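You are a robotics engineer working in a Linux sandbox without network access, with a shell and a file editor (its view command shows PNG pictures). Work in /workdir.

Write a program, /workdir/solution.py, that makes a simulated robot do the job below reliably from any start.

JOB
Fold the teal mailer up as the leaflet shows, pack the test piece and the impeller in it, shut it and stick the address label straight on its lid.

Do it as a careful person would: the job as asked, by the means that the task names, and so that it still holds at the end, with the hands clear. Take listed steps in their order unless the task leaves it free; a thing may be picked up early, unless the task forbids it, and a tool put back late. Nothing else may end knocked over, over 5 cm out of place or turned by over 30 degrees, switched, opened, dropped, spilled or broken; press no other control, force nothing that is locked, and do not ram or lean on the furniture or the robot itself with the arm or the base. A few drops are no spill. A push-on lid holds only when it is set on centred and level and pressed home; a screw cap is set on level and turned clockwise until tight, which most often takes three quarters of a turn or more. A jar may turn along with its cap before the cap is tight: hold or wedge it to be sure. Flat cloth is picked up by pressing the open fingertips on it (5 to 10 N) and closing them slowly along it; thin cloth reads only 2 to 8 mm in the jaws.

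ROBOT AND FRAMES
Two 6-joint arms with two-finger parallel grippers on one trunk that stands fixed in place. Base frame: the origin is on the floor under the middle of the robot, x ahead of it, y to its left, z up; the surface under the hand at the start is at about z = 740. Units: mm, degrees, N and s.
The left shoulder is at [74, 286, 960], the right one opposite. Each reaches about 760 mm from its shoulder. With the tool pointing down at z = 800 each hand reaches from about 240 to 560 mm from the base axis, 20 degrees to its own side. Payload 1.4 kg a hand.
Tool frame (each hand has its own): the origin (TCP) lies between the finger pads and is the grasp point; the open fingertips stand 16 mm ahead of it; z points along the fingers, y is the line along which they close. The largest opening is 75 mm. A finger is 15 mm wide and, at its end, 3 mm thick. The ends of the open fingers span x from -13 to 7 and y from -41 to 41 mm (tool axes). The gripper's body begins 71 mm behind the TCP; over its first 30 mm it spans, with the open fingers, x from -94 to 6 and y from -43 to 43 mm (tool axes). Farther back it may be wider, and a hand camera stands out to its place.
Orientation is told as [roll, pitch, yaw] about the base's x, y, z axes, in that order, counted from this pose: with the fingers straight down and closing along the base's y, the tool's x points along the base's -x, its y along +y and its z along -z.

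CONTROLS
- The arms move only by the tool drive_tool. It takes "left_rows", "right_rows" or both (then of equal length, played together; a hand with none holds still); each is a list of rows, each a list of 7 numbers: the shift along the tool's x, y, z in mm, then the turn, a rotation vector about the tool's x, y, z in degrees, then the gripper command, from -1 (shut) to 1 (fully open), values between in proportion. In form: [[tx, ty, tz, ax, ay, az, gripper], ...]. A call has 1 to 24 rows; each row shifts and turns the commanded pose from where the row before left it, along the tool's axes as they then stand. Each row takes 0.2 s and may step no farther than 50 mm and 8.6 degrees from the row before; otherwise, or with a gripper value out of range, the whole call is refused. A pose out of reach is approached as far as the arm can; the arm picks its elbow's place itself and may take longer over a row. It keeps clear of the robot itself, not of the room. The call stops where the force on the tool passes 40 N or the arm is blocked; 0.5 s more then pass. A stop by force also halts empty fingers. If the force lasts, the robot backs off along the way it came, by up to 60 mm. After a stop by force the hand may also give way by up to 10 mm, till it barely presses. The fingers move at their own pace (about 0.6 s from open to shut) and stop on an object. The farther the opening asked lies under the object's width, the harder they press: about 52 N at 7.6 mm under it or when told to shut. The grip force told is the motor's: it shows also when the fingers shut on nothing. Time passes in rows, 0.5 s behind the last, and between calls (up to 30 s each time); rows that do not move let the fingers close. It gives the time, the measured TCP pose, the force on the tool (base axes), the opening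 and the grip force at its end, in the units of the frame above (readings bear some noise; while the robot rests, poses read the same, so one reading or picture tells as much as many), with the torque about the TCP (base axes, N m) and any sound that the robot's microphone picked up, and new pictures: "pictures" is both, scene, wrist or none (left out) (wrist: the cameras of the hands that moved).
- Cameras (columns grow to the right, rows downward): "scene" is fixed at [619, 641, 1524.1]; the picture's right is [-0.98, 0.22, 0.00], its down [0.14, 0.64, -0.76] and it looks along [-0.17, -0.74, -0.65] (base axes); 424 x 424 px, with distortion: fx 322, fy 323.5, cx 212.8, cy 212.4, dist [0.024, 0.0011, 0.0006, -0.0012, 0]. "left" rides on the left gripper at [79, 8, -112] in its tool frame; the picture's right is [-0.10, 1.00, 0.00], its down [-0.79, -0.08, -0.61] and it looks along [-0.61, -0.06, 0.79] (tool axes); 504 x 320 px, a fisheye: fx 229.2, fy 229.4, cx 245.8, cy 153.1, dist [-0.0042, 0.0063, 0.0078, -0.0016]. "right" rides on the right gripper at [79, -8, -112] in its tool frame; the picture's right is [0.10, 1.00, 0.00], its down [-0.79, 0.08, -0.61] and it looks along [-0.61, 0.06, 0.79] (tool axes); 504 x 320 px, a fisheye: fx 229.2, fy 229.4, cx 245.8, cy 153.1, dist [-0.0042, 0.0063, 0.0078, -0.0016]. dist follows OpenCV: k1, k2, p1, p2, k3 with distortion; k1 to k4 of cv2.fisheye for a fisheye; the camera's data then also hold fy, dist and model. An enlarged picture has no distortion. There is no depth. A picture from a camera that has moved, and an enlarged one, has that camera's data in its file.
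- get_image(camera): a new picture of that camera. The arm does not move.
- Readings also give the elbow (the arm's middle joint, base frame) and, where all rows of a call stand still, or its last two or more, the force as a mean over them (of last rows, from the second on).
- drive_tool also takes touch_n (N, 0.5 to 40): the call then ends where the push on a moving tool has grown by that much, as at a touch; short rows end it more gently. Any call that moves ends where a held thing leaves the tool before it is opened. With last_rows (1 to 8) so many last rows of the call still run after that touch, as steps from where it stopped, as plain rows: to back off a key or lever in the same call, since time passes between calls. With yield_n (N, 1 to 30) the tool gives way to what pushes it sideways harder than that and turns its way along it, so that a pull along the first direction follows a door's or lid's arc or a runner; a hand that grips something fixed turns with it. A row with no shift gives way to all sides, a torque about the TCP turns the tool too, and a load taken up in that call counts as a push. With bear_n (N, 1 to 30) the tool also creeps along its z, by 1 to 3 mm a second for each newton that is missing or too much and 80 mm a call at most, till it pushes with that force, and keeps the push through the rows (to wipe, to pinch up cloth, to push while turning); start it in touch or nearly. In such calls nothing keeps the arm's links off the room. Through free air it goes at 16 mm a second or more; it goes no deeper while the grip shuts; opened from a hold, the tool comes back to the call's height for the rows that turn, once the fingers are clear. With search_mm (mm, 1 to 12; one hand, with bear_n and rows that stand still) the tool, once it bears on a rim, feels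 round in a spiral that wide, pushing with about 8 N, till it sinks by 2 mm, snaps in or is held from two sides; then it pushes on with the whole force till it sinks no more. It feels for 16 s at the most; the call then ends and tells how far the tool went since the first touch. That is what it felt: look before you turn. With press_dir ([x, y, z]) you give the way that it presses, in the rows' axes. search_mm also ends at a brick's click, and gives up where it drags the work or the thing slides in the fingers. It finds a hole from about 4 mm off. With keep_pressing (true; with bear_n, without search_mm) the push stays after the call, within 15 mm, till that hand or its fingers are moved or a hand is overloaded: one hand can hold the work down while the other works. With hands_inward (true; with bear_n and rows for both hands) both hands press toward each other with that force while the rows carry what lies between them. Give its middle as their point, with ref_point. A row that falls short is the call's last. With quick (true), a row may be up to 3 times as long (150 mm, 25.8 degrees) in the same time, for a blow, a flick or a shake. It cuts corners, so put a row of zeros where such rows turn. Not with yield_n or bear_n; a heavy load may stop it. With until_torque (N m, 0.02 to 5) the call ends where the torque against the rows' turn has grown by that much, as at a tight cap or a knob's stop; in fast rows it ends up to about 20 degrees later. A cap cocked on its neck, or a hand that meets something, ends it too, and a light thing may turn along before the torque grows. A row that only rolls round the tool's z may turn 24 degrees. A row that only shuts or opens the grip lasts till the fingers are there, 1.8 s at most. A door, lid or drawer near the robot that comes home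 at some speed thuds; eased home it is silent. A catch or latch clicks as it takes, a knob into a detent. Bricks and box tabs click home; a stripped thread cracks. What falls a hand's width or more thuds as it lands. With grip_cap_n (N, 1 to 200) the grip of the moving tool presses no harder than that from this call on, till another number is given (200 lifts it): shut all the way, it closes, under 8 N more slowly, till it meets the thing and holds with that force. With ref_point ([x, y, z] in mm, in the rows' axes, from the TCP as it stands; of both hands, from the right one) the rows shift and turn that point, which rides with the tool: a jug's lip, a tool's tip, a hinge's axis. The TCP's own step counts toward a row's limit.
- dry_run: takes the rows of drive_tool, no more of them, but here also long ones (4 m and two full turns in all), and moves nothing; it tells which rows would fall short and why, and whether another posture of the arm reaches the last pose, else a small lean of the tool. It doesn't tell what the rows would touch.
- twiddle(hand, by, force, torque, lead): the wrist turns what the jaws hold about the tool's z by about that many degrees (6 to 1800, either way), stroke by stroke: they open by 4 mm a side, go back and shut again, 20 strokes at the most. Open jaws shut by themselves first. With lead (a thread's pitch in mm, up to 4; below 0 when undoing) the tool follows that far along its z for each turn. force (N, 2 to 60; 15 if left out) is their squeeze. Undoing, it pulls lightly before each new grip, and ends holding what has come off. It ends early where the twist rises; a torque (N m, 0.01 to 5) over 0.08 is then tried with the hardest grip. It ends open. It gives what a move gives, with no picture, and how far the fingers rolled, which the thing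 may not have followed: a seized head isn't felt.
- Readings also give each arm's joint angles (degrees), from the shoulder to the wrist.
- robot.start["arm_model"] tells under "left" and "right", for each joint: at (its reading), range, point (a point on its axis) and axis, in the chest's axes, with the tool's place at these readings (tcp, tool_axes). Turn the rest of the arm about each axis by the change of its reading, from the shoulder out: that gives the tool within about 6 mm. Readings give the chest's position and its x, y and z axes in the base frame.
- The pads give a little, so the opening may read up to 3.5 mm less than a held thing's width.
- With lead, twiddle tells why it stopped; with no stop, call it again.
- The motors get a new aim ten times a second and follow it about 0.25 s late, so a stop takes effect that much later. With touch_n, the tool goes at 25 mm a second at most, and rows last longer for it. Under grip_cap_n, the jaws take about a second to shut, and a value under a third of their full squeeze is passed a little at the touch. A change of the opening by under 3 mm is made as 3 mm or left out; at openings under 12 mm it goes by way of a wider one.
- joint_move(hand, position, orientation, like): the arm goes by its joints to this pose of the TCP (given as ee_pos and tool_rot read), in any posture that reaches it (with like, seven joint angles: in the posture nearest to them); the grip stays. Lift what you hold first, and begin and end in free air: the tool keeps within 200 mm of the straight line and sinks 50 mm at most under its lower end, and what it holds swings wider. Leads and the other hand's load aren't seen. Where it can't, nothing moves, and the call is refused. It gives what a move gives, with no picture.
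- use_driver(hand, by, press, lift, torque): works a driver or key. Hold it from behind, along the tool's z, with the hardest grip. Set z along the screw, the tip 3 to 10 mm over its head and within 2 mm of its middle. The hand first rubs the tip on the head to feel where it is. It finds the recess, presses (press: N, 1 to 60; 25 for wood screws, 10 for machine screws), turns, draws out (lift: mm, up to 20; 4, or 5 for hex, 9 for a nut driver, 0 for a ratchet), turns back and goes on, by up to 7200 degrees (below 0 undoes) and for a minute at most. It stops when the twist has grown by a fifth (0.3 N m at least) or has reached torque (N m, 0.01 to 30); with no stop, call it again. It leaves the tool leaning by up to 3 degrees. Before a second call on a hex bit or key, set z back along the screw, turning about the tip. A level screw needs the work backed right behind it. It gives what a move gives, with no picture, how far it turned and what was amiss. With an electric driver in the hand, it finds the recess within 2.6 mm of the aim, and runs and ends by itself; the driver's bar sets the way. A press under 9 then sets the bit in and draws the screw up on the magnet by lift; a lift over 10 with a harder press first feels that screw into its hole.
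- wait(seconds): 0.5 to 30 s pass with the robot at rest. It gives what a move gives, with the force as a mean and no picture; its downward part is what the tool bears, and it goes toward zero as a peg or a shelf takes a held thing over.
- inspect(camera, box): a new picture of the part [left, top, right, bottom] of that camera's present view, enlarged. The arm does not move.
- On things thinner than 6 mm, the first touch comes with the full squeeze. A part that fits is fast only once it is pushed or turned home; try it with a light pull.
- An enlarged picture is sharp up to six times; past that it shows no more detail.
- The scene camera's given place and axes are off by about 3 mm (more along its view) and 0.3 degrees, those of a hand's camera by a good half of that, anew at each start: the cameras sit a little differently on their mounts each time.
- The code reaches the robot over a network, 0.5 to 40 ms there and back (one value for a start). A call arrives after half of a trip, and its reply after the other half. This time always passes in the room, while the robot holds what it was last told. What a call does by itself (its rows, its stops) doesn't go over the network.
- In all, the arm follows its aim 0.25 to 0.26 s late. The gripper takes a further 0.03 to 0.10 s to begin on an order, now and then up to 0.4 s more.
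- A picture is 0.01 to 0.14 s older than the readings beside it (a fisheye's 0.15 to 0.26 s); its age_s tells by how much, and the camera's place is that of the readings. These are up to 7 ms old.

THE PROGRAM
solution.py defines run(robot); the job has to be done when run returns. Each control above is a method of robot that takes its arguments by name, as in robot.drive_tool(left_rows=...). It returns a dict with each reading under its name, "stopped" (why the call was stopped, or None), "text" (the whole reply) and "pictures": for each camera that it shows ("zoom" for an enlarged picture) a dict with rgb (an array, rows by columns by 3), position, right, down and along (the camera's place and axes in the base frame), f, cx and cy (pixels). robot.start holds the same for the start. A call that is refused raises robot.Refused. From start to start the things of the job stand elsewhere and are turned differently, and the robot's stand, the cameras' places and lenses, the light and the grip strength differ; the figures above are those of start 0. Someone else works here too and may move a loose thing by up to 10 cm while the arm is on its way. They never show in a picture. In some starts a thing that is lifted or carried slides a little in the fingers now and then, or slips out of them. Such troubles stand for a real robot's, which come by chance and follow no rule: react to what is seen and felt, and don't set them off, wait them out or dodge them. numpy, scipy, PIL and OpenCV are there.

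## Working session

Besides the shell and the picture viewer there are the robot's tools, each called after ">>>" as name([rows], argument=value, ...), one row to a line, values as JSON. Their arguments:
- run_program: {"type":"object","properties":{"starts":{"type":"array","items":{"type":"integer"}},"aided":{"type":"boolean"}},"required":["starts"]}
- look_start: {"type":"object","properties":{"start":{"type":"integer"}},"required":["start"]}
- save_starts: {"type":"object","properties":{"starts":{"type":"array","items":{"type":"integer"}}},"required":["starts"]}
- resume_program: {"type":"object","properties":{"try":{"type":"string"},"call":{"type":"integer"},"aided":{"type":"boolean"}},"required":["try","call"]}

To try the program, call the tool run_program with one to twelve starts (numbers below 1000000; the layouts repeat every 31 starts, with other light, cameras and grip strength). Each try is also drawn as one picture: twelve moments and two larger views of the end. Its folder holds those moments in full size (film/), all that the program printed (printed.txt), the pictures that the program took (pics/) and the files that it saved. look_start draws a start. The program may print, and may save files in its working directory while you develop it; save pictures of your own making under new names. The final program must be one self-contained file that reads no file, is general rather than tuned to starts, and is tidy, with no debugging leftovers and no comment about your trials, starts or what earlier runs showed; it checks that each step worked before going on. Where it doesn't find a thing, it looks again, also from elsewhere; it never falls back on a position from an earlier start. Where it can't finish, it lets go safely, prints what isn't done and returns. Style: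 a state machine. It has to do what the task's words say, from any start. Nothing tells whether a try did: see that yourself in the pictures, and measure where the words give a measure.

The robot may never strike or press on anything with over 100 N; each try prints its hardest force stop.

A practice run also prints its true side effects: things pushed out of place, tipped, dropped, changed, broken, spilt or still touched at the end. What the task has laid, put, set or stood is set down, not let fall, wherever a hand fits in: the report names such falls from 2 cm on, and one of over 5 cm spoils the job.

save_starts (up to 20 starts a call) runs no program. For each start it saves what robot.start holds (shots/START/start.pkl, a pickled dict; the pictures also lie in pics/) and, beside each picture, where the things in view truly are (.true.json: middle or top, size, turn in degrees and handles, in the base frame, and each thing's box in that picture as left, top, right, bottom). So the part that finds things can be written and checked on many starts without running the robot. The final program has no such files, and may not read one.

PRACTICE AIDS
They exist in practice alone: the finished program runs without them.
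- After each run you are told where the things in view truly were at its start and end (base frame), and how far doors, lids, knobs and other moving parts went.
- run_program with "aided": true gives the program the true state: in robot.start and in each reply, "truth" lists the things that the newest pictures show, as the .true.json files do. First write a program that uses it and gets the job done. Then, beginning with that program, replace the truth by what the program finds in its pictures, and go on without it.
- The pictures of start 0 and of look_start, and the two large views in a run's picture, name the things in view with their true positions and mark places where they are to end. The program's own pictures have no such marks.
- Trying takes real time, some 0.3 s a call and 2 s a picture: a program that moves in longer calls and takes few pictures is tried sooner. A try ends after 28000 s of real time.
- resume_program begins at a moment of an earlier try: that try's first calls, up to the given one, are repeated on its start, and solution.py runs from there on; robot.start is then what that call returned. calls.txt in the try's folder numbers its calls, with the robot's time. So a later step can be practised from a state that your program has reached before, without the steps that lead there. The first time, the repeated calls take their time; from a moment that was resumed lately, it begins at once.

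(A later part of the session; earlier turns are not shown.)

```bash
cd /workdir; cat fin/b_card.py fin/c_vis.py fin/c_x_find.py
```

```text
# ------------------------------------------------------- mailer and label

SIGN = {1: '+', -1: '-'}
HAND = {1: 'right', -1: 'left'}


class Panel:
    """A flat piece, hinged to its parent along a line through hinge."""

    def __init__(self, corners, parent=None, hinge=(0, 0), axis=EX):
        self.parent, self.hinge, self.axis = parent, np.array([*hinge, 1.5]), axis
        corners = np.array(corners, float)
        sides = np.roll(corners, -1, 0) - corners
        rim = [(a + side * k / count, side / count) for a, side in zip(corners, sides)
               for count in [int(norm(side) / 7) + 1] for k in range(count)]
        self.rim, self.along = (np.pad(np.array(v), ((0, 0), (0, 1))) for v in zip(*rim))
        hull = cv2.convexHull(corners.astype('f4'))[:, 0]
        self.normals = np.array([unit([dy, -dx]) for dx, dy in np.roll(hull, -1, 0) - hull])
        self.offsets = np.sum(hull * self.normals, 1)


def mirrored(half):
    return half + [(-x, y) for x, y in half[::-1]]


def mailer_panels():
    panels = {
        'floor': Panel(mirrored([(93.3, -56.5), (93.3, 56.5)])),
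        'front': Panel(mirrored([(2, -109.6), (6, -111.2), (9.5, -115), (11, -120.1), (91, -120.1), (91, -56.5)]),
                       'floor', (0, -56.5), -EX),
        'back': Panel(mirrored([(91, 56.5), (91, 119.5)]), 'floor', (0, 56.5)),
        'lid': Panel(mirrored([(83.5, 119.5), (83.5, 229)]), 'back', (0, 119.5)),
        'flap': Panel(mirrored([(78, 229), (78, 265.5), (76.4, 273.7), (71.9, 280.7), (64.5, 285.9), (56, 287.6)]),
                      'lid', (0, 229))}
    ear = [(90, 60), (139.5, 60), (143.3, 64), (143.3, 102), (119, 116), (90, 118.3)]
    inner = [(225.5, 17), (227, 18), (227, 41), (225.5, 42), (225.5, 51), (163.1, 54)]
    wing = [(82.2, 123), (95, 125.4), (100.3, 127.8), (109.5, 134.2), (118.5, 143.1), (130, 158.3),
            (137, 169.5), (137, 204.5), (82.2, 224)]
    for s, sign in SIGN.items():
        for name, parent, crease, corners in (
                ('front ear', 'front', 90, [(x, -y) for x, y in ear[::-1]]),
                ('back ear', 'back', 90, ear),
                ('outer', 'floor', 93.3, [(93.3, -58.4), (156.3, -58.4), (156.3, 58.4), (93.3, 58.4)]),
                ('top', 'outer' + sign, 156.3, [(156.3, -56), (163.1, -54), (163.1, 54), (156.3, 56)]),
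                ('inner', 'top' + sign, 163.1, [(x, -y) for x, y in inner[::-1]] + inner),
                ('wing', 'lid', 82.2, wing)):
            panels[name + sign] = Panel([(s * x, y) for x, y in corners[::s]], parent, (s * crease, 0), -s * EY)
    return panels


class Sheet:
    """Hinged panels; the state holds the place of the first and the angle of each other one."""
    panels, thickness = {}, 0

    def __init__(self, **state):
        self.state = {**dict.fromkeys(['x', 'y', 'yaw', 'pitch', 'roll', *self.panels], 0.0), 'z': TABLE, **state}

    def __getitem__(self, name):
        return self.state[name]

    def but(self, **state):
        return type(self)(**{**self.state, **state})

    @property
    def origin(self):
        return np.array([self['x'], self['y'], self['z']])

    @property
    def axes(self):
        return rot(EZ, self['yaw']) @ rot(EX, self['pitch']) @ rot(EY, self['roll'])

    def point(self, *p):
        return self.origin + self.axes @ p

    def frames(self):
        """For each panel, the turn and shift from the flat pattern into the room."""
        out = {}
        for name, panel in self.panels.items():
            R, t = out[panel.parent] if panel.parent else (self.axes, self.origin)
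            fold = rot(panel.axis, self[name])
            out[name] = R @ fold, t + R @ (panel.hinge - fold @ panel.hinge)
        return out

    def rims(self, eye):
        """For each panel, points round the face turned to eye, and the steps between them."""
        return [(panel.rim @ R.T + t + R[:, 2] * self.thickness * (np.dot(eye - t, R[:, 2]) > 1.5), panel.along @ R.T)
                for panel, (R, t) in zip(self.panels.values(), self.frames().values())]

    def distance(self, points):
        nearest = np.full(len(points), np.inf)
        for panel, (R, t) in zip(self.panels.values(), self.frames().values()):
            p = (points - t) @ R
            beyond = np.maximum((p[:, :2] @ panel.normals.T - panel.offsets).max(1), 0)
            nearest = np.minimum(nearest, np.hypot(beyond, p[:, 2] - 1.5) - 1.5)
        return nearest


class Mailer(Sheet):
    panels, thickness, colour = mailer_panels(), 3, 'teal'

    def aimed(self, side, heading, pitch, roll):
        """Tool axes for the hand at that side; heading 0 is toward the lid, 90 toward the middle."""
        return pointing(self['yaw'] + 90 + side * heading, pitch, -side * roll)


class Label(Sheet):
    """The barcode end, which overhangs the feeder, is at y = -45."""
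    panels, colour = {'label': Panel(mirrored([(30, -45), (30, 45)]))}, 'white'


def crease_moment(angle, length):
    """What it takes to hold a fresh crease at that angle."""
    return 3.6e-5 * length * np.clip(max(13, 0.48 * angle), 0, max(angle, 0))


# ------------------------------------------------------------------ vision

TABLE_TINT = np.array([1.0, 0.94, 0.85])


def camera_axes(picture):
    u, _, v = np.linalg.svd(np.stack([picture['right'], picture['down'], picture['along']], 1))
    return u @ v


def project(picture, p):
    """Pixels of points given in the camera's axes."""
    x, y, z = np.moveaxis(p, -1, 0)
    k = picture.get('dist')
    if picture.get('model') == 'fisheye':
        r = np.hypot(x, y) + 1e-9
        angle = np.minimum(np.arctan2(r, z), 1.6)
        stretch = angle * np.polyval([*k[3::-1], 1], angle ** 2) / r
        u, v = x * stretch, y * stretch
    else:
        u, v = (np.clip(w / np.maximum(z, 1), -2, 2) for w in (x, y))
        if k is not None:
            r2 = u * u + v * v
            stretch = np.polyval([k[4], k[1], k[0], 1], r2)
            u, v = (u * stretch + 2 * k[2] * u * v + k[3] * (r2 + 2 * u * u),
                    v * stretch + 2 * k[3] * u * v + k[2] * (r2 + 2 * v * v))
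    return np.stack([picture['f'] * u + picture['cx'], picture.get('fy', picture['f']) * v + picture['cy']], -1)


class View:
    """A picture, freed of its colour cast, with the place of its camera."""

    def __init__(self, picture, eye, axes):
        self.picture, self.eye, self.axes = picture, eye, axes
        rgb = cv2.GaussianBlur(picture['rgb'].astype('f4'), (0, 0), 0.7)
        lit = rgb[rgb.min(2) > 0.35 * np.percentile(rgb.min(2), 95)]
        warmth = lit[:, 0] / (lit[:, 1] + lit[:, 2] + 1)
        table = np.median(lit[warmth >= np.percentile(warmth, 70)], 0)
        self.rgb = rgb * np.clip(TABLE_TINT * table[0] / (table + 1), 0.7, 1.4).astype('f4')
        self.hidden = (rgb.max(2) < 10).astype('u1')
        red, cyan, grey = self.rgb[..., 0], self.rgb[..., 1:].min(2), self.rgb.min(2)
        # For each colour: an image whose steps mark its edges, and how much a pixel is of it.
        self.colours = {'teal': (cyan - red, (cyan - red) / (cyan + red + 20) / 0.34),
                        'white': (grey, grey / np.percentile(grey, 99) * 0.8)}

    def pixels(self, points):
        return project(self.picture, (points - self.eye) @ self.axes)

    def sample(self, image, pixels, outside=0):
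        return map_coordinates(image, [pixels[..., 1], pixels[..., 0]], float, order=1, cval=outside)

    def hide_balls(self, centres, radii):
        p = (centres - self.eye) @ self.axes
        for pixel, depth, far, radius in zip(self.pixels(centres), p[:, 2], norm(p, axis=1), radii):
            if depth > 0.2 * far and far > 1.3 * radius:
                size = self.picture['f'] * radius / np.sqrt(far * depth)
                cv2.circle(self.hidden, pixel.astype(int).tolist(), int(size) + 2, 1, -1)

    def hide_gripper(self, p, R, gap, spare):
        g = gap / 2
        finger = np.array([(7, g, 16), (7, g + 3, 16), (-5, g, 16), (-5, g + 3, 16), (7, g + 24, -50),
                           (7, g + 24, -70), (7, g, -70), (-94, g, -60), (-94, g + 24, -60), (-50, g, -28)])
        palm = np.array(list(itertools.product((-94, 7), (-g - 24, -43, 0, 43, g + 24), (-63, -90, -130))))
        for corners in (finger, finger * [1, -1, 1], palm):
            hull = cv2.convexHull(self.pixels(corners @ R.T + p).astype('i4'))
            cv2.fillConvexPoly(self.hidden, hull, 1)
            cv2.polylines(self.hidden, [hull], True, 1, 2 * spare)

    def silhouette(self, sheet):
        mask = np.zeros_like(self.hidden)
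        rims = [points for points, _ in sheet.rims(self.eye)]
        pixels = np.round(self.pixels(np.vstack(rims)) * 8).astype('i4')
        for polygon in np.split(pixels, np.cumsum([len(rim) for rim in rims[:-1]])):
            cv2.fillPoly(mask, [polygon], 1, shift=3)
        return mask

    def evidence(self, colour):
        """From 1 where a pixel is of that colour to -1 where it is not; 0 where it is hidden."""
        return (np.clip(5 * (self.colours[colour][1] - 0.5), -1, 1) * (1 - self.hidden)).astype('f4')

    def edges(self, sheet, reach):
        """Where the sheet's outline is seen within reach pixels of where it should be.

        Gives the rim points found, their pixels and normals, and how many were looked for.
        """
        points, along = (np.vstack(v) for v in zip(*sheet.rims(self.eye)))
        pixels = self.pixels(points + along / 2)
        normals = (self.pixels(points + along) - self.pixels(points)) @ [[0, -1], [1, 0]]
        normals /= norm(normals, axis=1, keepdims=True) + 1e-9
        mask = cv2.morphologyEx(self.silhouette(sheet), cv2.MORPH_CLOSE, np.ones((5, 5), 'u1'))
        step = self.sample(mask, pixels - 3 * normals) - self.sample(mask, pixels + 3 * normals)
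        index = np.flatnonzero((abs(step) > 0.9) & (self.sample(self.hidden, pixels, 1) == 0))
        pixels, normals = pixels[index], normals[index] * np.sign(step[index])[:, None]

        offsets = np.arange(-reach - 3, reach + 3.1, 0.5)
        lines = pixels[:, None] + normals[:, None] * offsets[:, None]
        level, share = (self.sample(image, lines) for image in self.colours[sheet.colour])
        hidden = self.sample(self.hidden, lines, 1) > 0
        drop = level[:, :-2] - level[:, 2:]
        before, here, after = drop[:, 4:-6], drop[:, 5:-5], drop[:, 6:-4]
        inside, outside = share[:, 1:-11], share[:, 11:-1]
        edge = (inside > 0.4) & (outside < 0.6 * inside) & ~hidden[:, 1:-11] & ~hidden[:, 11:-1]
        edge &= (here >= before) & (here >= after) & (here > 0.12 * (level[:, 1:-11] - level[:, 11:-1]))
        offsets = offsets[6:-6] + 0.25 * (1 + np.clip((after - before) / (2 * here - before - after + 1e-6), -2, 2))
        found = np.flatnonzero(edge.any(1))
        offsets = offsets[found, np.argmin(np.where(edge, abs(offsets), np.inf), 1)[found]]
        return index[found], pixels[found] + normals[found] * offsets[:, None], normals[found], len(index)


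def rim_points(sheet, eye):
    return np.vstack([points + along / 2 for points, along in sheet.rims(eye)])


def overlap(sheet, views):
    """A cost that falls as the silhouette covers more of the sheet's colour and less of anything else."""
    evidence = [view.evidence(sheet.colour) for view in views]
    return lambda trial: -sum(np.vdot(view.silhouette(trial), e) for view, e in zip(views, evidence))


def fit(sheet, views, sigma, search=True):
    """Adjust the parts of the state that sigma names to the pictures.

    Gives the new sheet, the spread left in each part, and the share of the outline that was seen in place.
    """
    names, spread = list(sigma), np.array(list(sigma.values()), float)

    def moved(x):
        return sheet.but(**{name: sheet[name] + change for name, change in zip(names, x)})

    x = np.zeros(len(names))
    if search:
        cost = overlap(sheet, views)
        x, _ = descend(lambda x: cost(moved(x)) / 60 + np.sum((x / spread) ** 2), x, spread, 3)
    for reach in (10, 6, 3, 3):
        matches = [view.edges(moved(x), reach) for view in views]

        def residual(x):
            trial = moved(x)
            return np.concatenate([np.sum((view.pixels(rim_points(trial, view.eye)[index]) - pixels) * normals, 1)
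                                   for view, (index, pixels, normals, _) in zip(views, matches)])

        x, left = solve(residual, x, spread, reach / 3, 2)
    return moved(x), dict(zip(names, left)), np.sum(abs(residual(x)) < 2) / max(sum(m[3] for m in matches), 30)


class Plan:
    """A view redrawn as seen from straight above, at one height; rows run along x, columns along y."""

    def __init__(self, view, height, xs, ys, step):
        self.step = step
        self.grid = np.stack(np.meshgrid(np.arange(*xs, step), np.arange(*ys, step), height, indexing='ij'), -1)[:, :, 0]
        self.pixels = view.pixels(self.grid).astype('f4')
        self.rgb = self.draw(view.rgb)
        self.seen = self.draw(1 - view.hidden) > 0

    def draw(self, image):
        return cv2.remap(image, self.pixels, None, cv2.INTER_LINEAR)

    def peak(self, score):
        return self.grid[np.unravel_index(np.argmax(score), score.shape)]


def find_blank(view):
    """The flat mailer, wherever it lies, and the share of its outline that was seen."""
    plan = Plan(view, TABLE, (150, 740), (-450, 450), 5.0)
    centre = plan.peak(cv2.GaussianBlur(np.maximum(plan.draw(view.evidence('teal')), 0), (0, 0), 18))
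    cost = overlap(Mailer(), [view])

    def laid(x):
        middle = centre + [x[0], x[1], 0] - rot(EZ, x[2]) @ [0, 55, 0]
        return Mailer(x=middle[0], y=middle[1], yaw=wrap(x[2]))

    trials = [descend(lambda x: cost(laid(x)), np.array([0, 0, yaw]), [20, 20, 10], 1) for yaw in range(0, 360, 30)]
    blank, _, seen = fit(laid(min(trials, key=lambda trial: trial[1])[0]), [view], dict(x=15, y=15, yaw=6))
    return blank, seen


class Part(Block):
    """The test piece or the impeller."""

    def __init__(self, place, yaw=0):
        super().__init__((-26, -26, 0), (26, 26, 18), np.array([place[0], place[1], TABLE]), yaw)


def ring(inner, outer, step):
    """A kernel that takes the mean between two radii."""
    line = np.arange(-int(outer / step), int(outer / step) + 1) * step
    radius = np.hypot(*np.meshgrid(line, line))
    inside = ((radius >= inner) & (radius <= outer)).astype('f4')
    return inside / inside.sum()


def table_tones(plan):
    """Where a plan has the table's hue, and how much warmer and brighter it is than the table nearby."""
    red, green, blue = np.moveaxis(plan.rgb + 5, -1, 0)
    warmth, bright = (red - blue) / (red + blue), np.log(red + green + blue)
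    bare = (plan.seen & (warmth > 0.03) & (warmth < 0.16)).astype('f4')
    nearby = cv2.GaussianBlur(bare, (0, 0), 25) + 1e-6
    return bare, *(image - cv2.GaussianBlur(image * bare, (0, 0), 25) / nearby for image in (warmth, bright))


def is_bare(view, place, radius=52):
    plan = Plan(view, TABLE, *((middle - radius, middle + radius) for middle in place[:2]), 2.5)
    bare, _, brighter = table_tones(plan)
    return np.mean(bare * (abs(brighter) < 0.35)) > 0.93


def find_part(view, name):
    """Where that part seems to be, and how sure that is, from 0 to 1."""
    plan = Plan(view, TABLE + 10, (130, 760), (-150, 700), 2.5)
    bare, warmer, brighter = table_tones(plan)
    teal = plan.draw(view.evidence('teal')) > -0.9
    if name == 'impeller':
        mark = np.clip((warmer - 0.06) / 0.1, 0, 1)
    else:
        mark = np.clip(np.maximum(-warmer / 0.04, brighter / 0.25) - 0.4, 0, 1) * (brighter > -0.55) * (warmer < 0.03) * ~teal

    def mean(image, inner, outer):
        return cv2.filter2D((image * plan.seen).astype('f4'), -1, ring(inner, outer, plan.step))

    score = (mean(mark, 0, 27) - mean(mark, 40, 54)) * np.minimum(mean((bare > 0) | teal, 40, 54) / 0.7, 1)
    score *= mean(1, 0, 38) > 0.98
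    place = plan.peak(cv2.GaussianBlur(score, (0, 0), 1.5))
    if name == 'impeller':
        return Part(place), score.max()

    def contrast(x):
        """The step in colour across the sides of a square."""
        sides = np.array([(26 + depth, along, 0) for depth in (-3, 3) for along in range(-21, 22, 6)])
        pixels = view.pixels(place + [x[0], x[1], 0] + np.array([sides @ rot(EZ, -x[2] - 90 * k) for k in range(4)]))
        colour = np.log(np.stack([view.sample(view.rgb[..., c], pixels) for c in (0, 2)]) + 5)
        red_step, blue_step = (colour[..., :8] - colour[..., 8:])
        return -np.sqrt(np.minimum(abs(blue_step) + 3 * np.maximum(blue_step - red_step, 0), 0.7).mean(1)).mean() ** 2

    x, cost = min((descend(contrast, np.array([0, 0, yaw]), [3, 3, 6], 2) for yaw in range(0, 90, 15)),
                  key=lambda trial: trial[1])
    return Part(place + [x[0], x[1], 0], x[2]), score.max() * min(-cost / 0.3, 1)


FEEDER_TOP = TABLE + 75


def find_label(view):
    """The label on its feeder, and how sure that is, from 0 to 1."""
    plan = Plan(view, FEEDER_TOP, (100, 760), (-680, 0), 4.0)
    grey = np.log(plan.rgb.max(2) + 5).astype('f4')
    dark = np.clip((np.percentile(grey[plan.seen], 70) - grey - 0.2) / 0.2, 0, 1) * plan.seen
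    light = (1 - dark) * plan.seen * (abs(plan.rgb[..., 0] / (plan.rgb[..., 2] + 1) - 1) < 0.14)
    x, y = np.meshgrid(*[np.arange(-108, 109, plan.step)] * 2, indexing='ij')
    best = -np.inf, None
    for yaw in range(0, 360, 8):
        c, s = cs(yaw)
        across, along, score = c * x + s * y, c * y - s * x, 1
        for image, (left, right, near, far) in ((light, (-28, 28, -14, 43)), (dark, (-56, -34, -8, 48)),
                                                (dark, (34, 56, -8, 48)), (dark, (-56, 56, 50, 86))):
            patch = ((left < across) & (across < right) & (near < along) & (along < far)).astype('f4')
            score = score * cv2.filter2D(image.astype('f4'), -1, patch / patch.sum())
        if score.max() > best[0]:
            best = score.max(), Label(**dict(zip('xyz', plan.peak(score))), yaw=wrap(yaw))
    return fit(best[1], [view], dict(x=5, y=5, yaw=4), search=False)[0], best[0]
```

```bash
cd /workdir; cat fin/a_geo.py fin/e_cal.py; cat lc.sh fka.sh fk.py sub.py
```

```text
"""Fold the mailer, pack it, shut it and label it.

Units are mm, degrees, N and N m. The mailer's own axes are x to its right,
y from its front wall to its lid, and z up from its underside.
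"""
import contextlib
import functools
import itertools
import re

import cv2
import numpy as np
from scipy.ndimage import map_coordinates
from scipy.spatial.distance import cdist
from scipy.spatial.transform import Rotation

TABLE = 740.0
SIDE = {'left': 1, 'right': -1}
OTHER = {'left': 'right', 'right': 'left'}


class Snag(Exception):
    """A step did not work."""


# ---------------------------------------------------------------- geometry

EX, EY, EZ = np.eye(3)
NOUGHT = np.zeros(3)
norm = np.linalg.norm


def unit(v):
    return np.asarray(v, float) / norm(v)


def cs(angle):
    return np.cos(np.radians(angle)), np.sin(np.radians(angle))


def wrap(angle):
    return (angle + 180) % 360 - 180


def rot(axis, angle):
    x, y, z = axis
    cross = np.array([[0, -z, y], [z, 0, -x], [-y, x, 0]])
    c, s = cs(angle)
    return np.eye(3) + s * cross + (1 - c) * cross @ cross


def from_vector(v):
    return Rotation.from_rotvec(np.radians(v)).as_matrix()


def to_vector(R):
    return np.degrees(Rotation.from_matrix(R).as_rotvec())


def frame(z, x):
    z = unit(z)
    x = unit(x - z * np.dot(x, z))
    return np.stack([x, np.cross(z, x), z], 1)


def pointing(heading, pitch, roll):
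    """Tool axes for a heading and a pitch below level; at roll 180 the camera is underneath."""
    level = rot(EZ, heading) @ EX
    c, s = cs(pitch)
    return frame(level * c - EZ * s, level * s + EZ * c) @ rot(EZ, roll)


def bearing(hand, point):
    """The heading from that hand's shoulder to a point."""
    return np.degrees(np.arctan2(point[1] - 300 * SIDE[hand], point[0] - 60))


def solve(residual, x, sigma, scale, rounds):
    """Robust least squares with a prior of zero and spread sigma; gives x and its spread."""
    prior = np.diag(1 / np.square(sigma))
    for _ in range(rounds):
        r = residual(x)
        J = np.stack([(residual(x + 0.01 * e) - r) / 0.01 for e in np.eye(len(x))], 1)
        weight = 1 / (scale ** 2 + r ** 2) / 4
        H = J.T @ (J * weight[:, None]) + prior
        x = x - np.linalg.solve(H, J.T @ (weight * r) + prior @ x)
    return x, np.sqrt(np.diag(np.linalg.inv(H)))


def descend(cost, x, steps, halvings):
    """Pattern search for the least cost near x."""
    least = cost(x)
    for level in range(halvings + 1):
        for _ in range(8):
            before = least
            for step in np.diag(steps) / 2 ** level:
                for trial in (x + step, x - step):
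                    value = cost(trial)
                    if value < least:
                        x, least = trial, value
                        break
            if least == before:
                break
    return x, least


# --------------------------------------------------------------- arm model

JOINT_LOW = np.array([-148, -88, 2, -88, 2, -118.0])
JOINT_HIGH = np.array([173, 118, 175, 88, 178, 118.0])
JOINT_HOME = np.array([0, 0, 90, 0, 90, 0.0])

# The arm's bulk as capsules: link, both ends in the link's axes, radius.
CAPSULES = np.array([
    [0, -250, 0, 0, 0, 0, 0, 44],                                               # upper arm
    [1, -183, -31, 44, -25, 8, 5, 39], [1, 7, -13, -1, 11, 10, -9, 39],         # forearm
    [2, -62, 2, -7, -20, 1, 69, 33], [2, -2, 0, 35, 5, 1, 71, 31],              # wrist
    [3, -6, 2, -8, 12, 0, -1, 32], [4, -42, -4, -100, -44, -9, -162, 27],       # gripper
    [4, -92, -36, -80, -92, 36, -80, 5], [4, -6, -45, -73, 2, 36, -77, 3],      # rail
    [4, 56, -3, -114, 97, 8, -120, 9],                                          # camera
    [4, 4, 3, 14, 3, 14, -55, 3], [4, -2, 3, 14, -97, 23, -55, 3],              # fingers
    [4, 4, -3, 14, 3, -14, -55, 3], [4, -2, -3, 14, -97, -23, -55, 3]], float)
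RADII = CAPSULES[:, 7]


def chain(hand, q):
    """TCP, tool axes, and a point and the axis of each joint, at joint angles q."""
    s = SIDE[hand]
    points = np.array([[x, 300 * s, z] for x, z in (
        (60, 919.1), (80, 960), (80, 1224), (325, 1284), (399, 1284), (434.3, 1284), (565.3, 1240))])
    axes = np.array([-s * EZ, EY, EY, EY, s * EZ, -s * EX])
    R = rot(EY, 90)
    for i, angle in enumerate(q - JOINT_HOME):
        turn = rot(axes[i], angle)
        points[i + 1:] = (points[i + 1:] - points[i]) @ turn.T + points[i]
        axes[i + 1:] = axes[i + 1:] @ turn.T
        R = turn @ R
    return points[6], R, points[:6], axes


def jacobian(hand, q):
    p, _, points, axes = chain(hand, q)
    return np.vstack([np.cross(axes, p - points).T / 1000, axes.T])


def inverse(hand, p, R):
    """Joint angles for a pose of the TCP, or None beyond the arm's length."""
    s = SIDE[hand]
    x, y, z = p - R @ [44, 0, 166.3] - [60, 300 * s, 960]
    heading = np.degrees(np.arctan2(y, x))
    R = rot(EZ, -heading) @ R
    yaw = np.degrees(np.arcsin(np.clip(R[1, 2], -1, 1)))
    pitch = wrap(np.degrees(np.arctan2(-R[2, 2], R[0, 2])) - 90) + 90
    across = (rot(EY, pitch) @ rot(EZ, yaw)).T @ R[:, 0]
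    roll = np.degrees(np.arctan2(across[1], -across[2]))
    r, z = np.hypot(x, y) - 20 - 74 * cs(pitch)[0], z + 74 * cs(pitch)[1]
    upper, fore = 264, np.hypot(245, 60)
    cosine = (r * r + z * z - upper ** 2 - fore ** 2) / (2 * upper * fore)
    if abs(cosine) > 1:
        return None
    bend = np.arccos(cosine)
    shoulder = np.degrees(np.arctan2(r, z) - np.arctan2(fore * np.sin(bend), upper + fore * cosine))
    elbow = np.degrees(bend + np.arctan2(60, 245))
    return np.array([-s * heading, shoulder, elbow, pitch - shoulder - elbow + 90, 90 + s * yaw, -s * roll])


def margin(q):
    """Degrees to the nearest joint limit."""
    return -99.0 if q is None else min(np.min(q - JOINT_LOW), np.min(JOINT_HIGH - q))


def true_pose(hand, q, error):
    """Where the tool is, given the errors of the joints' zeros and of the arm's mount."""
    p, R = chain(hand, q + error[:6])[:2]
    foot, lean = np.array([60, 300 * SIDE[hand], 900]), from_vector(error[9:12])
    return lean @ (p - foot) + foot + error[6:9], lean @ R


def true_inverse(hand, p, R, error):
    foot, lean = np.array([60, 300 * SIDE[hand], 900]), from_vector(error[9:12])
    q = inverse(hand, lean.T @ (p - foot - error[6:9]) + foot, lean.T @ R)
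    return None if q is None else q - error[:6]


def bulk(hand, q, gap, error, count=8):
    """The arm as balls: their centres and radii."""
    p, R, points, axes = chain(hand, q + error[:6])
    links = [frame(np.cross(along, axes[1]), along) for along in np.diff(points[1:], axis=0)]
    link = CAPSULES[:, 0].astype(int)
    origins, turns = np.array([*points[[2, 3, 4, 4]], p])[link], np.array([*links, R])[link]
    ends = CAPSULES[:, 1:7].reshape(-1, 2, 3).copy()
    ends[9, :, 1] *= SIDE[hand]
    ends[10:, :, 1] += np.sign(ends[10:, :, 1]) * gap / 2
    local = ends[:, :1] + (ends[:, 1:] - ends[:, :1]) * np.linspace(0, 1, count)[:, None]
    centres = (origins[:, None] + np.einsum('kij,knj->kni', turns, local)).reshape(-1, 3)
    foot = np.array([60, 300 * SIDE[hand], 900])
    return (centres - foot) @ from_vector(error[9:12]).T + foot + error[6:9], np.repeat(RADII, count)


class Block:
    """An upright block between two corners, given in axes turned by yaw about its origin."""

    def __init__(self, low, high, origin=NOUGHT, yaw=0):
        self.low, self.high, self.origin, self.yaw = np.array(low), np.array(high), origin, yaw

    def distance(self, points):
        p = (points - self.origin) @ rot(EZ, self.yaw)
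        beyond = np.maximum(self.low - p, p - self.high)
        return norm(np.maximum(beyond, 0), axis=-1) + np.minimum(beyond.max(-1), 0)


ROOM = {'trunk': Block((-100, -440, 770), (162, 440, 880)),
        'left shoulder': Block((0, 240, 880), (130, 360, 1010)),
        'right shoulder': Block((0, -360, 880), (130, -240, 1010)),
        'table': Block((0, -2000, 0), (2000, 2000, TABLE)),
        'easel': Block((750, -2000, 0), (2000, 2000, 2000))}


# ------------------------------------------------------------- calibration

# Spread of an arm's errors: its joints' zeros, shift and lean of its mount, shift and lean of its camera.
ARM_SPREAD = [0.5, 0.7, 0.7, 3, 2, 2, 15, 5, 5, 0.6, 1, 0.4, 1.5, 1.5, 2, 0.15, 0.15, 0.15]
SCENE_SPREAD = [4, 4, 4, 0.3, 0.3, 0.3]
BLANK_MIDDLE = (0, 45, 0)


class Sighting:
    """The flat mailer's outline in one picture; camera gives the camera's place for a set of errors."""

    def __init__(self, view, blank, camera):
        self.picture, self.camera = view.picture, camera
        blank, _, _ = fit(blank, [view], dict(x=25, y=25, yaw=6, z=12))
        blank, _, self.seen = fit(blank, [view], dict(x=10, y=10, z=10, yaw=3, pitch=4, roll=4), search=False)
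        index, self.pixels, self.normals, _ = view.edges(blank, 2)
        self.points = (rim_points(blank, view.eye)[index] - blank.origin) @ blank.axes

    def misses(self, blank, error):
        eye, axes = self.camera(error)
        pixels = project(self.picture, (self.points @ blank.axes.T + blank.origin - eye) @ axes)
        return np.sum((pixels - self.pixels) * self.normals, 1)


def calibration_ways(rig, hand, blank, count=13):
    """Poses, as unlike each other as can be, from which a hand's camera sees the flat mailer."""
    arm, found = rig.arms[hand], []
    for _ in range(4000):
        R = pointing(*rig.chance.uniform((-65 - 45 * SIDE[hand], 40, 0), (65 - 45 * SIDE[hand], 95, 360)))
        target = blank.point(*BLANK_MIDDLE) + rig.chance.uniform(-60, 60, 3) * [1, 1, 0]
        way = rig.viewing(hand, target, R, rig.chance.uniform(270, 420))
        q = true_inverse(hand, way.p, R, arm.error)
        if margin(q) > 10 and q[2] > 25 and way.p[2] > TABLE + 130 and rig.clearance(hand, way) > 50:
            found.append((q, way))
            if len(found) == 150:
                break
    if len(found) < count:
        raise Snag(f'the {hand} camera cannot be brought to the mailer')
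    postures = np.array([q for q, _ in found]) * [1, 1, 1, 1, 1, 0.5]
    chosen = [0]
    while len(chosen) < count:
        chosen.append(np.argmax(cdist(postures, postures[chosen]).min(1)))
    here, ways = arm.angles(), []
    while chosen:
        nearest = min(chosen, key=lambda i: abs(found[i][0] - here).max())
        chosen.remove(nearest)
        here = found[nearest][0]
        ways.append(found[nearest][1])
    return ways


def calibrate(rig, blank, pictures, scene_view):
    """Find the errors of the arms and cameras from (angles, view) pairs for each hand.

    Gives the flat mailer's place and the typical miss that is left, in pixels.
    """
    sightings = {'scene': [Sighting(scene_view, blank, lambda error: rig.scene_camera(scene_view.picture, error))]}
    errors = {'scene': np.zeros(6)}
    for hand, arm in rig.arms.items():
        sightings[hand], errors[hand] = [], np.zeros(18)
        for q, view in pictures[hand]:
            view.eye, view.axes = arm.camera(q, errors[hand])
            sighting = Sighting(view, blank, functools.partial(arm.camera, q))
            if sighting.seen > 0.6 and len(sighting.points) > 60:
                sightings[hand].append(sighting)
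                errors[hand], _ = solve(lambda error: np.concatenate([s.misses(blank, error) for s in sightings[hand]]),
                                        errors[hand], ARM_SPREAD, 3, 3)
        if len(sightings[hand]) < 8:
            raise Snag(f'the {hand} camera saw the mailer too seldom')

    def laid(x):
        return blank.but(x=blank['x'] + x[0], y=blank['y'] + x[1], yaw=blank['yaw'] + x[2])

    def misses(x):
        return np.concatenate([sighting.misses(laid(x), error) for camera, error in
                               zip(sightings, np.split(x[3:], [6, 24])) for sighting in sightings[camera]])

    x, _ = solve(misses, np.concatenate([NOUGHT, *errors.values()]), [20, 20, 3] + SCENE_SPREAD + ARM_SPREAD * 2, 1, 5)
    rig.scene_error, rig.arms['left'].error, rig.arms['right'].error = np.split(x[3:], [6, 24])
    for arm in rig.arms.values():
        arm.halt()
    return laid(x), np.median(abs(misses(x)))


#!/bin/bash
# compact log: lc.sh RUN FROMSTATE [n] ; drops the settled wall angles
sed -n "/== $2/,\$p" $(ls -d /workdir/runs/$1* | head -1)/log.txt | grep -v "let_go" | sed -E 's/ (fE|bE|outer|top|inner)[+-]=90(\/[0-9]+)?//g; s/ [fb]=(89|90|91)(\/(89|90|91))?( |$)/ /g; s/ [fb]=(89|90|91)(\/(89|90|91))?( |$)/ /g; s/  */ /g; s/\[ /[/g; s/^\[[0-9]+ [0-9]+s\] //; s/ tilt 0//' | cut -c1-${W:-150} | head -${3:-60}
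#!/bin/bash
# fka.sh N N N
cd /workdir; echo "$@" | tr ' ' '\n' | xargs -P 2 -I{} sh -c 'OMP_NUM_THREADS=1 OPENBLAS_NUM_THREADS=1 timeout 500 python3 fk.py {} > /tmp/fk_{}.txt 2>&1'; for i in "$@"; do grep -v "put.*left table" /tmp/fk_$i.txt | cut -c1-450 | head -${L:-6}; done
"""A fake robot: perfect kinematics, drawn pictures of the mailer as the program believes it to be."""
import pickle,glob,json,numpy as np,cv2,sys,time
G={'__name__':'sol'}; exec(compile(open('/workdir/solution.py').read(),'solution.py','exec'),G); globals().update({k:v for k,v in G.items() if not k.startswith('__')})
class Fake:
    class Refused(Exception): pass
    def __init__(s,n):
        s.start=pickle.load(open(f'/workdir/shots/{n}/start.pkl','rb')); s.start['truth']=sum([json.load(open(f))['things'] for f in glob.glob(f'/workdir/shots/{n}/pics/*.true.json')],[])
        s.r={k:v for k,v in s.start.items() if k!='truth'}; s.r['stopped']=None; s.t=0
        t=[t for t in s.start['truth'] if t['name']=='teal mailer'][0]; s.m=Mailer(x=t['centre'][0],y=t['centre'][1],yaw=t['yaw'])
        s.mount={h:Arm(h,s.start) for h in SIDE}
    def pose(s,h): return np.array(s.r[h+'_ee_pos']),Rotation.from_euler('xyz',s.r[h+'_tool_rot'],degrees=True).as_matrix()*[-1,1,-1]
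    def drive_tool(s,**k):
        s.r=dict(s.r); s.t+=.5+.2*len(k.get('left_rows') or k['right_rows']); s.r['time_s']=s.t
        for h in SIDE:
            p,R=s.pose(h)
            for w in k.get(h+'_rows',[]):
                assert norm(w[:3])<=50 and norm(w[3:6])<=8.6 and -1<=w[6]<=1
                p,R=p+R@w[:3],R@from_vector(w[3:6]); s.r[h+'_finger_gap']=(w[6]+1)*37.5
            s.r[h+'_ee_pos'],s.r[h+'_tool_rot']=p,Rotation.from_matrix(R*[-1,1,-1]).as_euler('xyz',degrees=True)
        s.r['heard']='click'; return s.r
    def wait(s,seconds): s.t+=seconds; return s.r
    def draw(s,cam):
        pic=dict(s.start['pictures'][cam]); eye,axes=pic['position'],camera_axes(pic)
        if cam!='scene': p,R=s.pose(cam); eye,axes=p+R@s.mount[cam].eye,R@s.mount[cam].eye_axes
        pic['rgb']=np.full_like(pic['rgb'],(190,178,160)); pic['rgb'][View(pic,eye,axes).silhouette(s.m)>0]=(40,140,140); return pic
    def get_image(s,camera): return {'pictures':{camera:s.draw(camera)}}
    def inspect(s,camera,box): return {'pictures':{'zoom':s.draw(camera)}}
def patch(F):
    T={t['name']:t for t in F.start['truth']}
    def seek(self,name,last=None):
        t=T[name.replace('label','address label')]; return Label(x=t['centre'][0],y=t['centre'][1],z=815,yaw=t['yaw']) if name=='label' else Part(t['centre'] if last is None else last,t['yaw'])
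    Job.seek=seek; G['is_bare']=lambda *a:True
    def cal(self): self.mailer=F.m; self.spare=20; self.aside('right'); self.aside('left')
    Job.calibrate=cal; Job.measure=lambda self,*a,**k:len(sys.argv)>2 and log('   measure',self.mailer.origin,self.mailer['yaw']); Job.holds_card=Job.rather=lambda *a:None; Job.spot_blank=lambda s:(s.mailer,None)
    Rig.view=lambda self,*a,**k:self
    G['contents']=lambda job,m:{n:28 for n in PARTS if n not in job.things}; Job.look_in=(lambda f:lambda s:(setattr(s,'views',[s]),f(s))[1])(Job.look_in)
    G['fit']=lambda s,*a,**k:(s,0,1)
    G['find_part']=lambda job,name:(Part(job.last_seen[name]),1)
    Arm.angles=lambda a:getattr(a,'angles_wanted',None) if hasattr(a,'angles_wanted') else inverse(a.name,*a.reading)
    rd=Arm.read; Arm.take_stock=lambda a:None
    def read(a,r):
        rd(a,r)
        a.opening=51 if abs(a.opening-40)<.1 else 40 if abs(a.opening-30)<.1 else max(a.opening,5)
    Arm.read=read; import io; G['show']=lambda *a:None
    pl=Rig.play
    def play(self,steps,**k):
        f=[x for x in traceback.extract_stack() if x.name not in('go','play','travel','g','press_on')][-1]; Q={h:[s[0] for s in steps[h]] if h in steps else [self.arms[h].angles()]*len(next(iter(steps.values()))) for h in SIDE}; bad=[]
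        B={h:[self.arms[h].balls(q,self.arms[h].gap) for q in Q[h]] for h in SIDE}
        d=min((cdist(a[0],b[0])-a[1][:,None]-b[1]).min() for a,b in zip(B['left'],B['right']))
        if d<8: bad.append(f'arms {d:.0f}')
        for h in steps:
            for nm,th,lim in (('trunk',ROOM['trunk'],8),('easel',ROOM['easel'],5),('table',ROOM['table'],-4),('feeder',self.things.get('feeder'),8)):
                d=min((th.distance(c)-r)[3:].min() for c,r in B[h]) if th else 99
                if d<lim: bad.append(f'{h} {nm} {d:.0f}')
            d=min(q[2] for q in Q[h])
            if d<24: bad.append(f'{h} elbow {d:.0f}')
        if bad: log('  !',f.name,f.lineno,*bad)
        return pl(self,steps,**k)
    Rig.play=play
if __name__=='__main__':
    import os; os.makedirs('/tmp/fk',exist_ok=True); os.chdir('/tmp/fk')
    t=time.time(); F=Fake(int(sys.argv[1])); patch(F); G['_print']=lambda *a:None; run(F); sys.stdout.write(f'--- {sys.argv[1]} robot {F.t:.0f} cpu {time.time()-t:.0f} calls {D["calls"]}\n'+''.join(l+'\n' for l in LOG if len(sys.argv)>2 or '==' not in l and ' end ' not in l))
def sub(f,a,b,n=1):
    f=f if '/' in f or f.endswith('.py') else __import__('glob').glob(f'/workdir/fin/{f}*')[0]
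    s=open(f).read(); assert s.count(a)>=1,(f,a); open(f,'w').write(s.replace(a,b) if n==0 else s.replace(a,b,n))
def cut(f,a,b,new):
    """replace from a up to (not including) b"""
    f=f if '/' in f or f.endswith('.py') else __import__('glob').glob(f'/workdir/fin/{f}*')[0]
    s=open(f).read(); i=s.index(a); j=s.index(b,i+1) if b else len(s); open(f,'w').write(s[:i]+new+s[j:])
```

```bash
cd /workdir; grep -h "heard" runs/08[0-8]*/log.txt runs/07*/log.txt 2>/dev/null | sed -E 's/^\[[0-9]+ [0-9]+s\] //' | sort | uniq -c | sort -rn | head; for s in 35 40 37; do echo "-- $s"; grep -E "roll:|STOP|heard|seat" runs/083_start$s/log.txt | cut -c1-170 | head -14; done
```

```text
     18 heard click, click
      3 heard thud
-- 35
[268 536s]     roll:1558 r tip [93.1 -3.1 92.5] err [-3.9 -3.1  2.5] push [ 0.6 -0.8 -0.5] gap 47.9
[269 541s] STOP stopped in row 18 (right hand): the held thing left the tool; the commanded pose is now the measured one
[270 541s]     roll:1559 r tip [101.1 -17.    7.8] err [  5.1 -12.4  -6.2] push [ 0.5  0.3 -1.8] gap 19.8
[270 541s]     roll:1559 l tip [-92.    1.6  13.7] err [-2.   4.6 -0.3] push [ 0.1 -1.4 -5.8] gap 2.2
[271 543s]     roll:1566 r tip [ 89.9 -14.7   8.7] err [ -0.1 -10.7  -5.3] push [0.7 0.8 1.5] gap 8.6
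[272 546s]     roll:1567 r tip [ 87.8 -14.3   5.7] err [ -2.2 -13.3  -0.9] push [  0.1  11.7 -27.4] gap 8.6
[273 550s]     roll:1569 r tip [ 93.1 -35.6  85.8] err [ 3.1 -1.6 -2.4] push [-0.5  0.3 -0.3] gap 29.5
[279 558s]     seat:1577 r tip [89.7 -1.2 69.9] err [ 1.7 -1.2 -1.1] push [-0.1 -0.  -0. ] gap 0.0
[280 559s]     seat:1579 r tip [88.5 -1.6 68. ] err [ 0.5 -1.6  2. ] push [-0.6  1.8 -8.6] gap 0.0
[281 560s]     seat:1579 r tip [87.8 -1.3 67.1] err [-0.2 -1.3  1.1] push [ -0.8   2.6 -14.3] gap 0.0
[282 561s]     seat:1579 r tip [87.4 -1.  66.9] err [-0.6 -1.   0.9] push [ -1.2   3.5 -20.2] gap 0.0
[283 562s]     seat:1579 r tip [87.5 -2.8 63.9] err [-0.5 -2.8 -2.1] push [ -1.2   4.3 -26.3] gap 0.0
[284 565s]     seat:1582 r tip [ 89.9   1.1 112.1] err [1.9 1.1 1.1] push [-0.5  0.6 -1.9] gap 0.0
[287 576s]     roll:1556 r tip [100.   -5.5  46.9] err [-8.  -5.5  2.9] push [ 0.6 -0.3  1. ] gap 48.2
-- 40
[316 624s]     roll:1558 r tip [92.8 -0.4 91.9] err [-4.2 -0.4  1.9] push [-0.5  0.2  0.8] gap 48.0
[317 628s]     roll:1559 r tip [91.4 -5.2 14.6] err [-4.6 -0.5  0.6] push [ 0.6  0.4 -5.1] gap 21.8
[317 628s]     roll:1559 l tip [-91.8  -2.1  12.8] err [-1.8  0.9 -1.2] push [ 0.2 -0.6 -7.1] gap 2.2
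[318 630s]     roll:1566 r tip [87.9 -5.8 14.6] err [-2.1 -1.8  0.6] push [ 0.3  0.4 -0.2] gap 8.6
[319 632s] heard click, click
[319 632s] STOP stopped in row 10 (right hand): the force on the tool passed its limit at 40 N (the readings are from after the stop); the commanded pose is now the measu
[319 632s]     roll:1567 r tip [87.6 -4.7 20.7] err [0. 0. 0.] push [ 0.3 -0.6  1.1] gap 9.1
-- 37
[292 597s]     roll:1558 r tip [90.8 -1.1 95.4] err [-6.2 -1.1  5.4] push [ 0.1 -0.3  0.1] gap 47.9
[293 602s] STOP stopped in row 18 (right hand): the held thing left the tool; the commanded pose is now the measured one
[294 603s]     roll:1559 r tip [91.4 -5.5 12.8] err [-4.6 -0.8 -1.2] push [ 0.7 -0.1 -3.9] gap 19.0
[294 603s]     roll:1559 l tip [-91.5  -2.4  12.8] err [-1.5  0.6 -1.2] push [ 0.1 -1.2 -5.5] gap 2.0
[295 605s]     roll:1566 r tip [86.9 -6.1 11.4] err [-3.1 -2.1 -2.6] push [ 0.7 -0.3  1.4] gap 8.5
[296 608s]     roll:1567 r tip [84.5 -3.4  4.5] err [-5.5 -2.4 -2.1] push [  0.5   9.8 -24.2] gap 9.2
[297 611s]     roll:1569 r tip [ 94.3 -35.5  82.6] err [ 4.3 -1.5 -5.6] push [-0.3 -0.   1. ] gap 29.6
[303 620s]     seat:1577 r tip [88.4  1.5 69.8] err [ 0.4  1.5 -1.2] push [-0.1 -0.1 -0.4] gap 0.0
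[304 621s] heard click, click
[304 621s]     seat:1579 r tip [88.7  2.8 67.3] err [0.7 2.8 1.3] push [-0.6  1.  -8.2] gap 0.0
[305 623s]     seat:1582 r tip [ 92.4   0.7 110.9] err [ 4.4  0.7 -0.1] push [-0.2 -0.6  0.5] gap 0.0
[320 651s]     roll:1558 l tip [-94.5  -3.2  91. ] err [ 2.5 -3.2  1. ] push [1.9 2.9 0.3] gap 47.6
[321 656s] STOP stopped in row 18 (left hand): the held thing left the tool; the commanded pose is now the measured one
[322 657s] STOP stopped in row 1 (left hand): the held thing left the tool; the commanded pose is now the measured one
```

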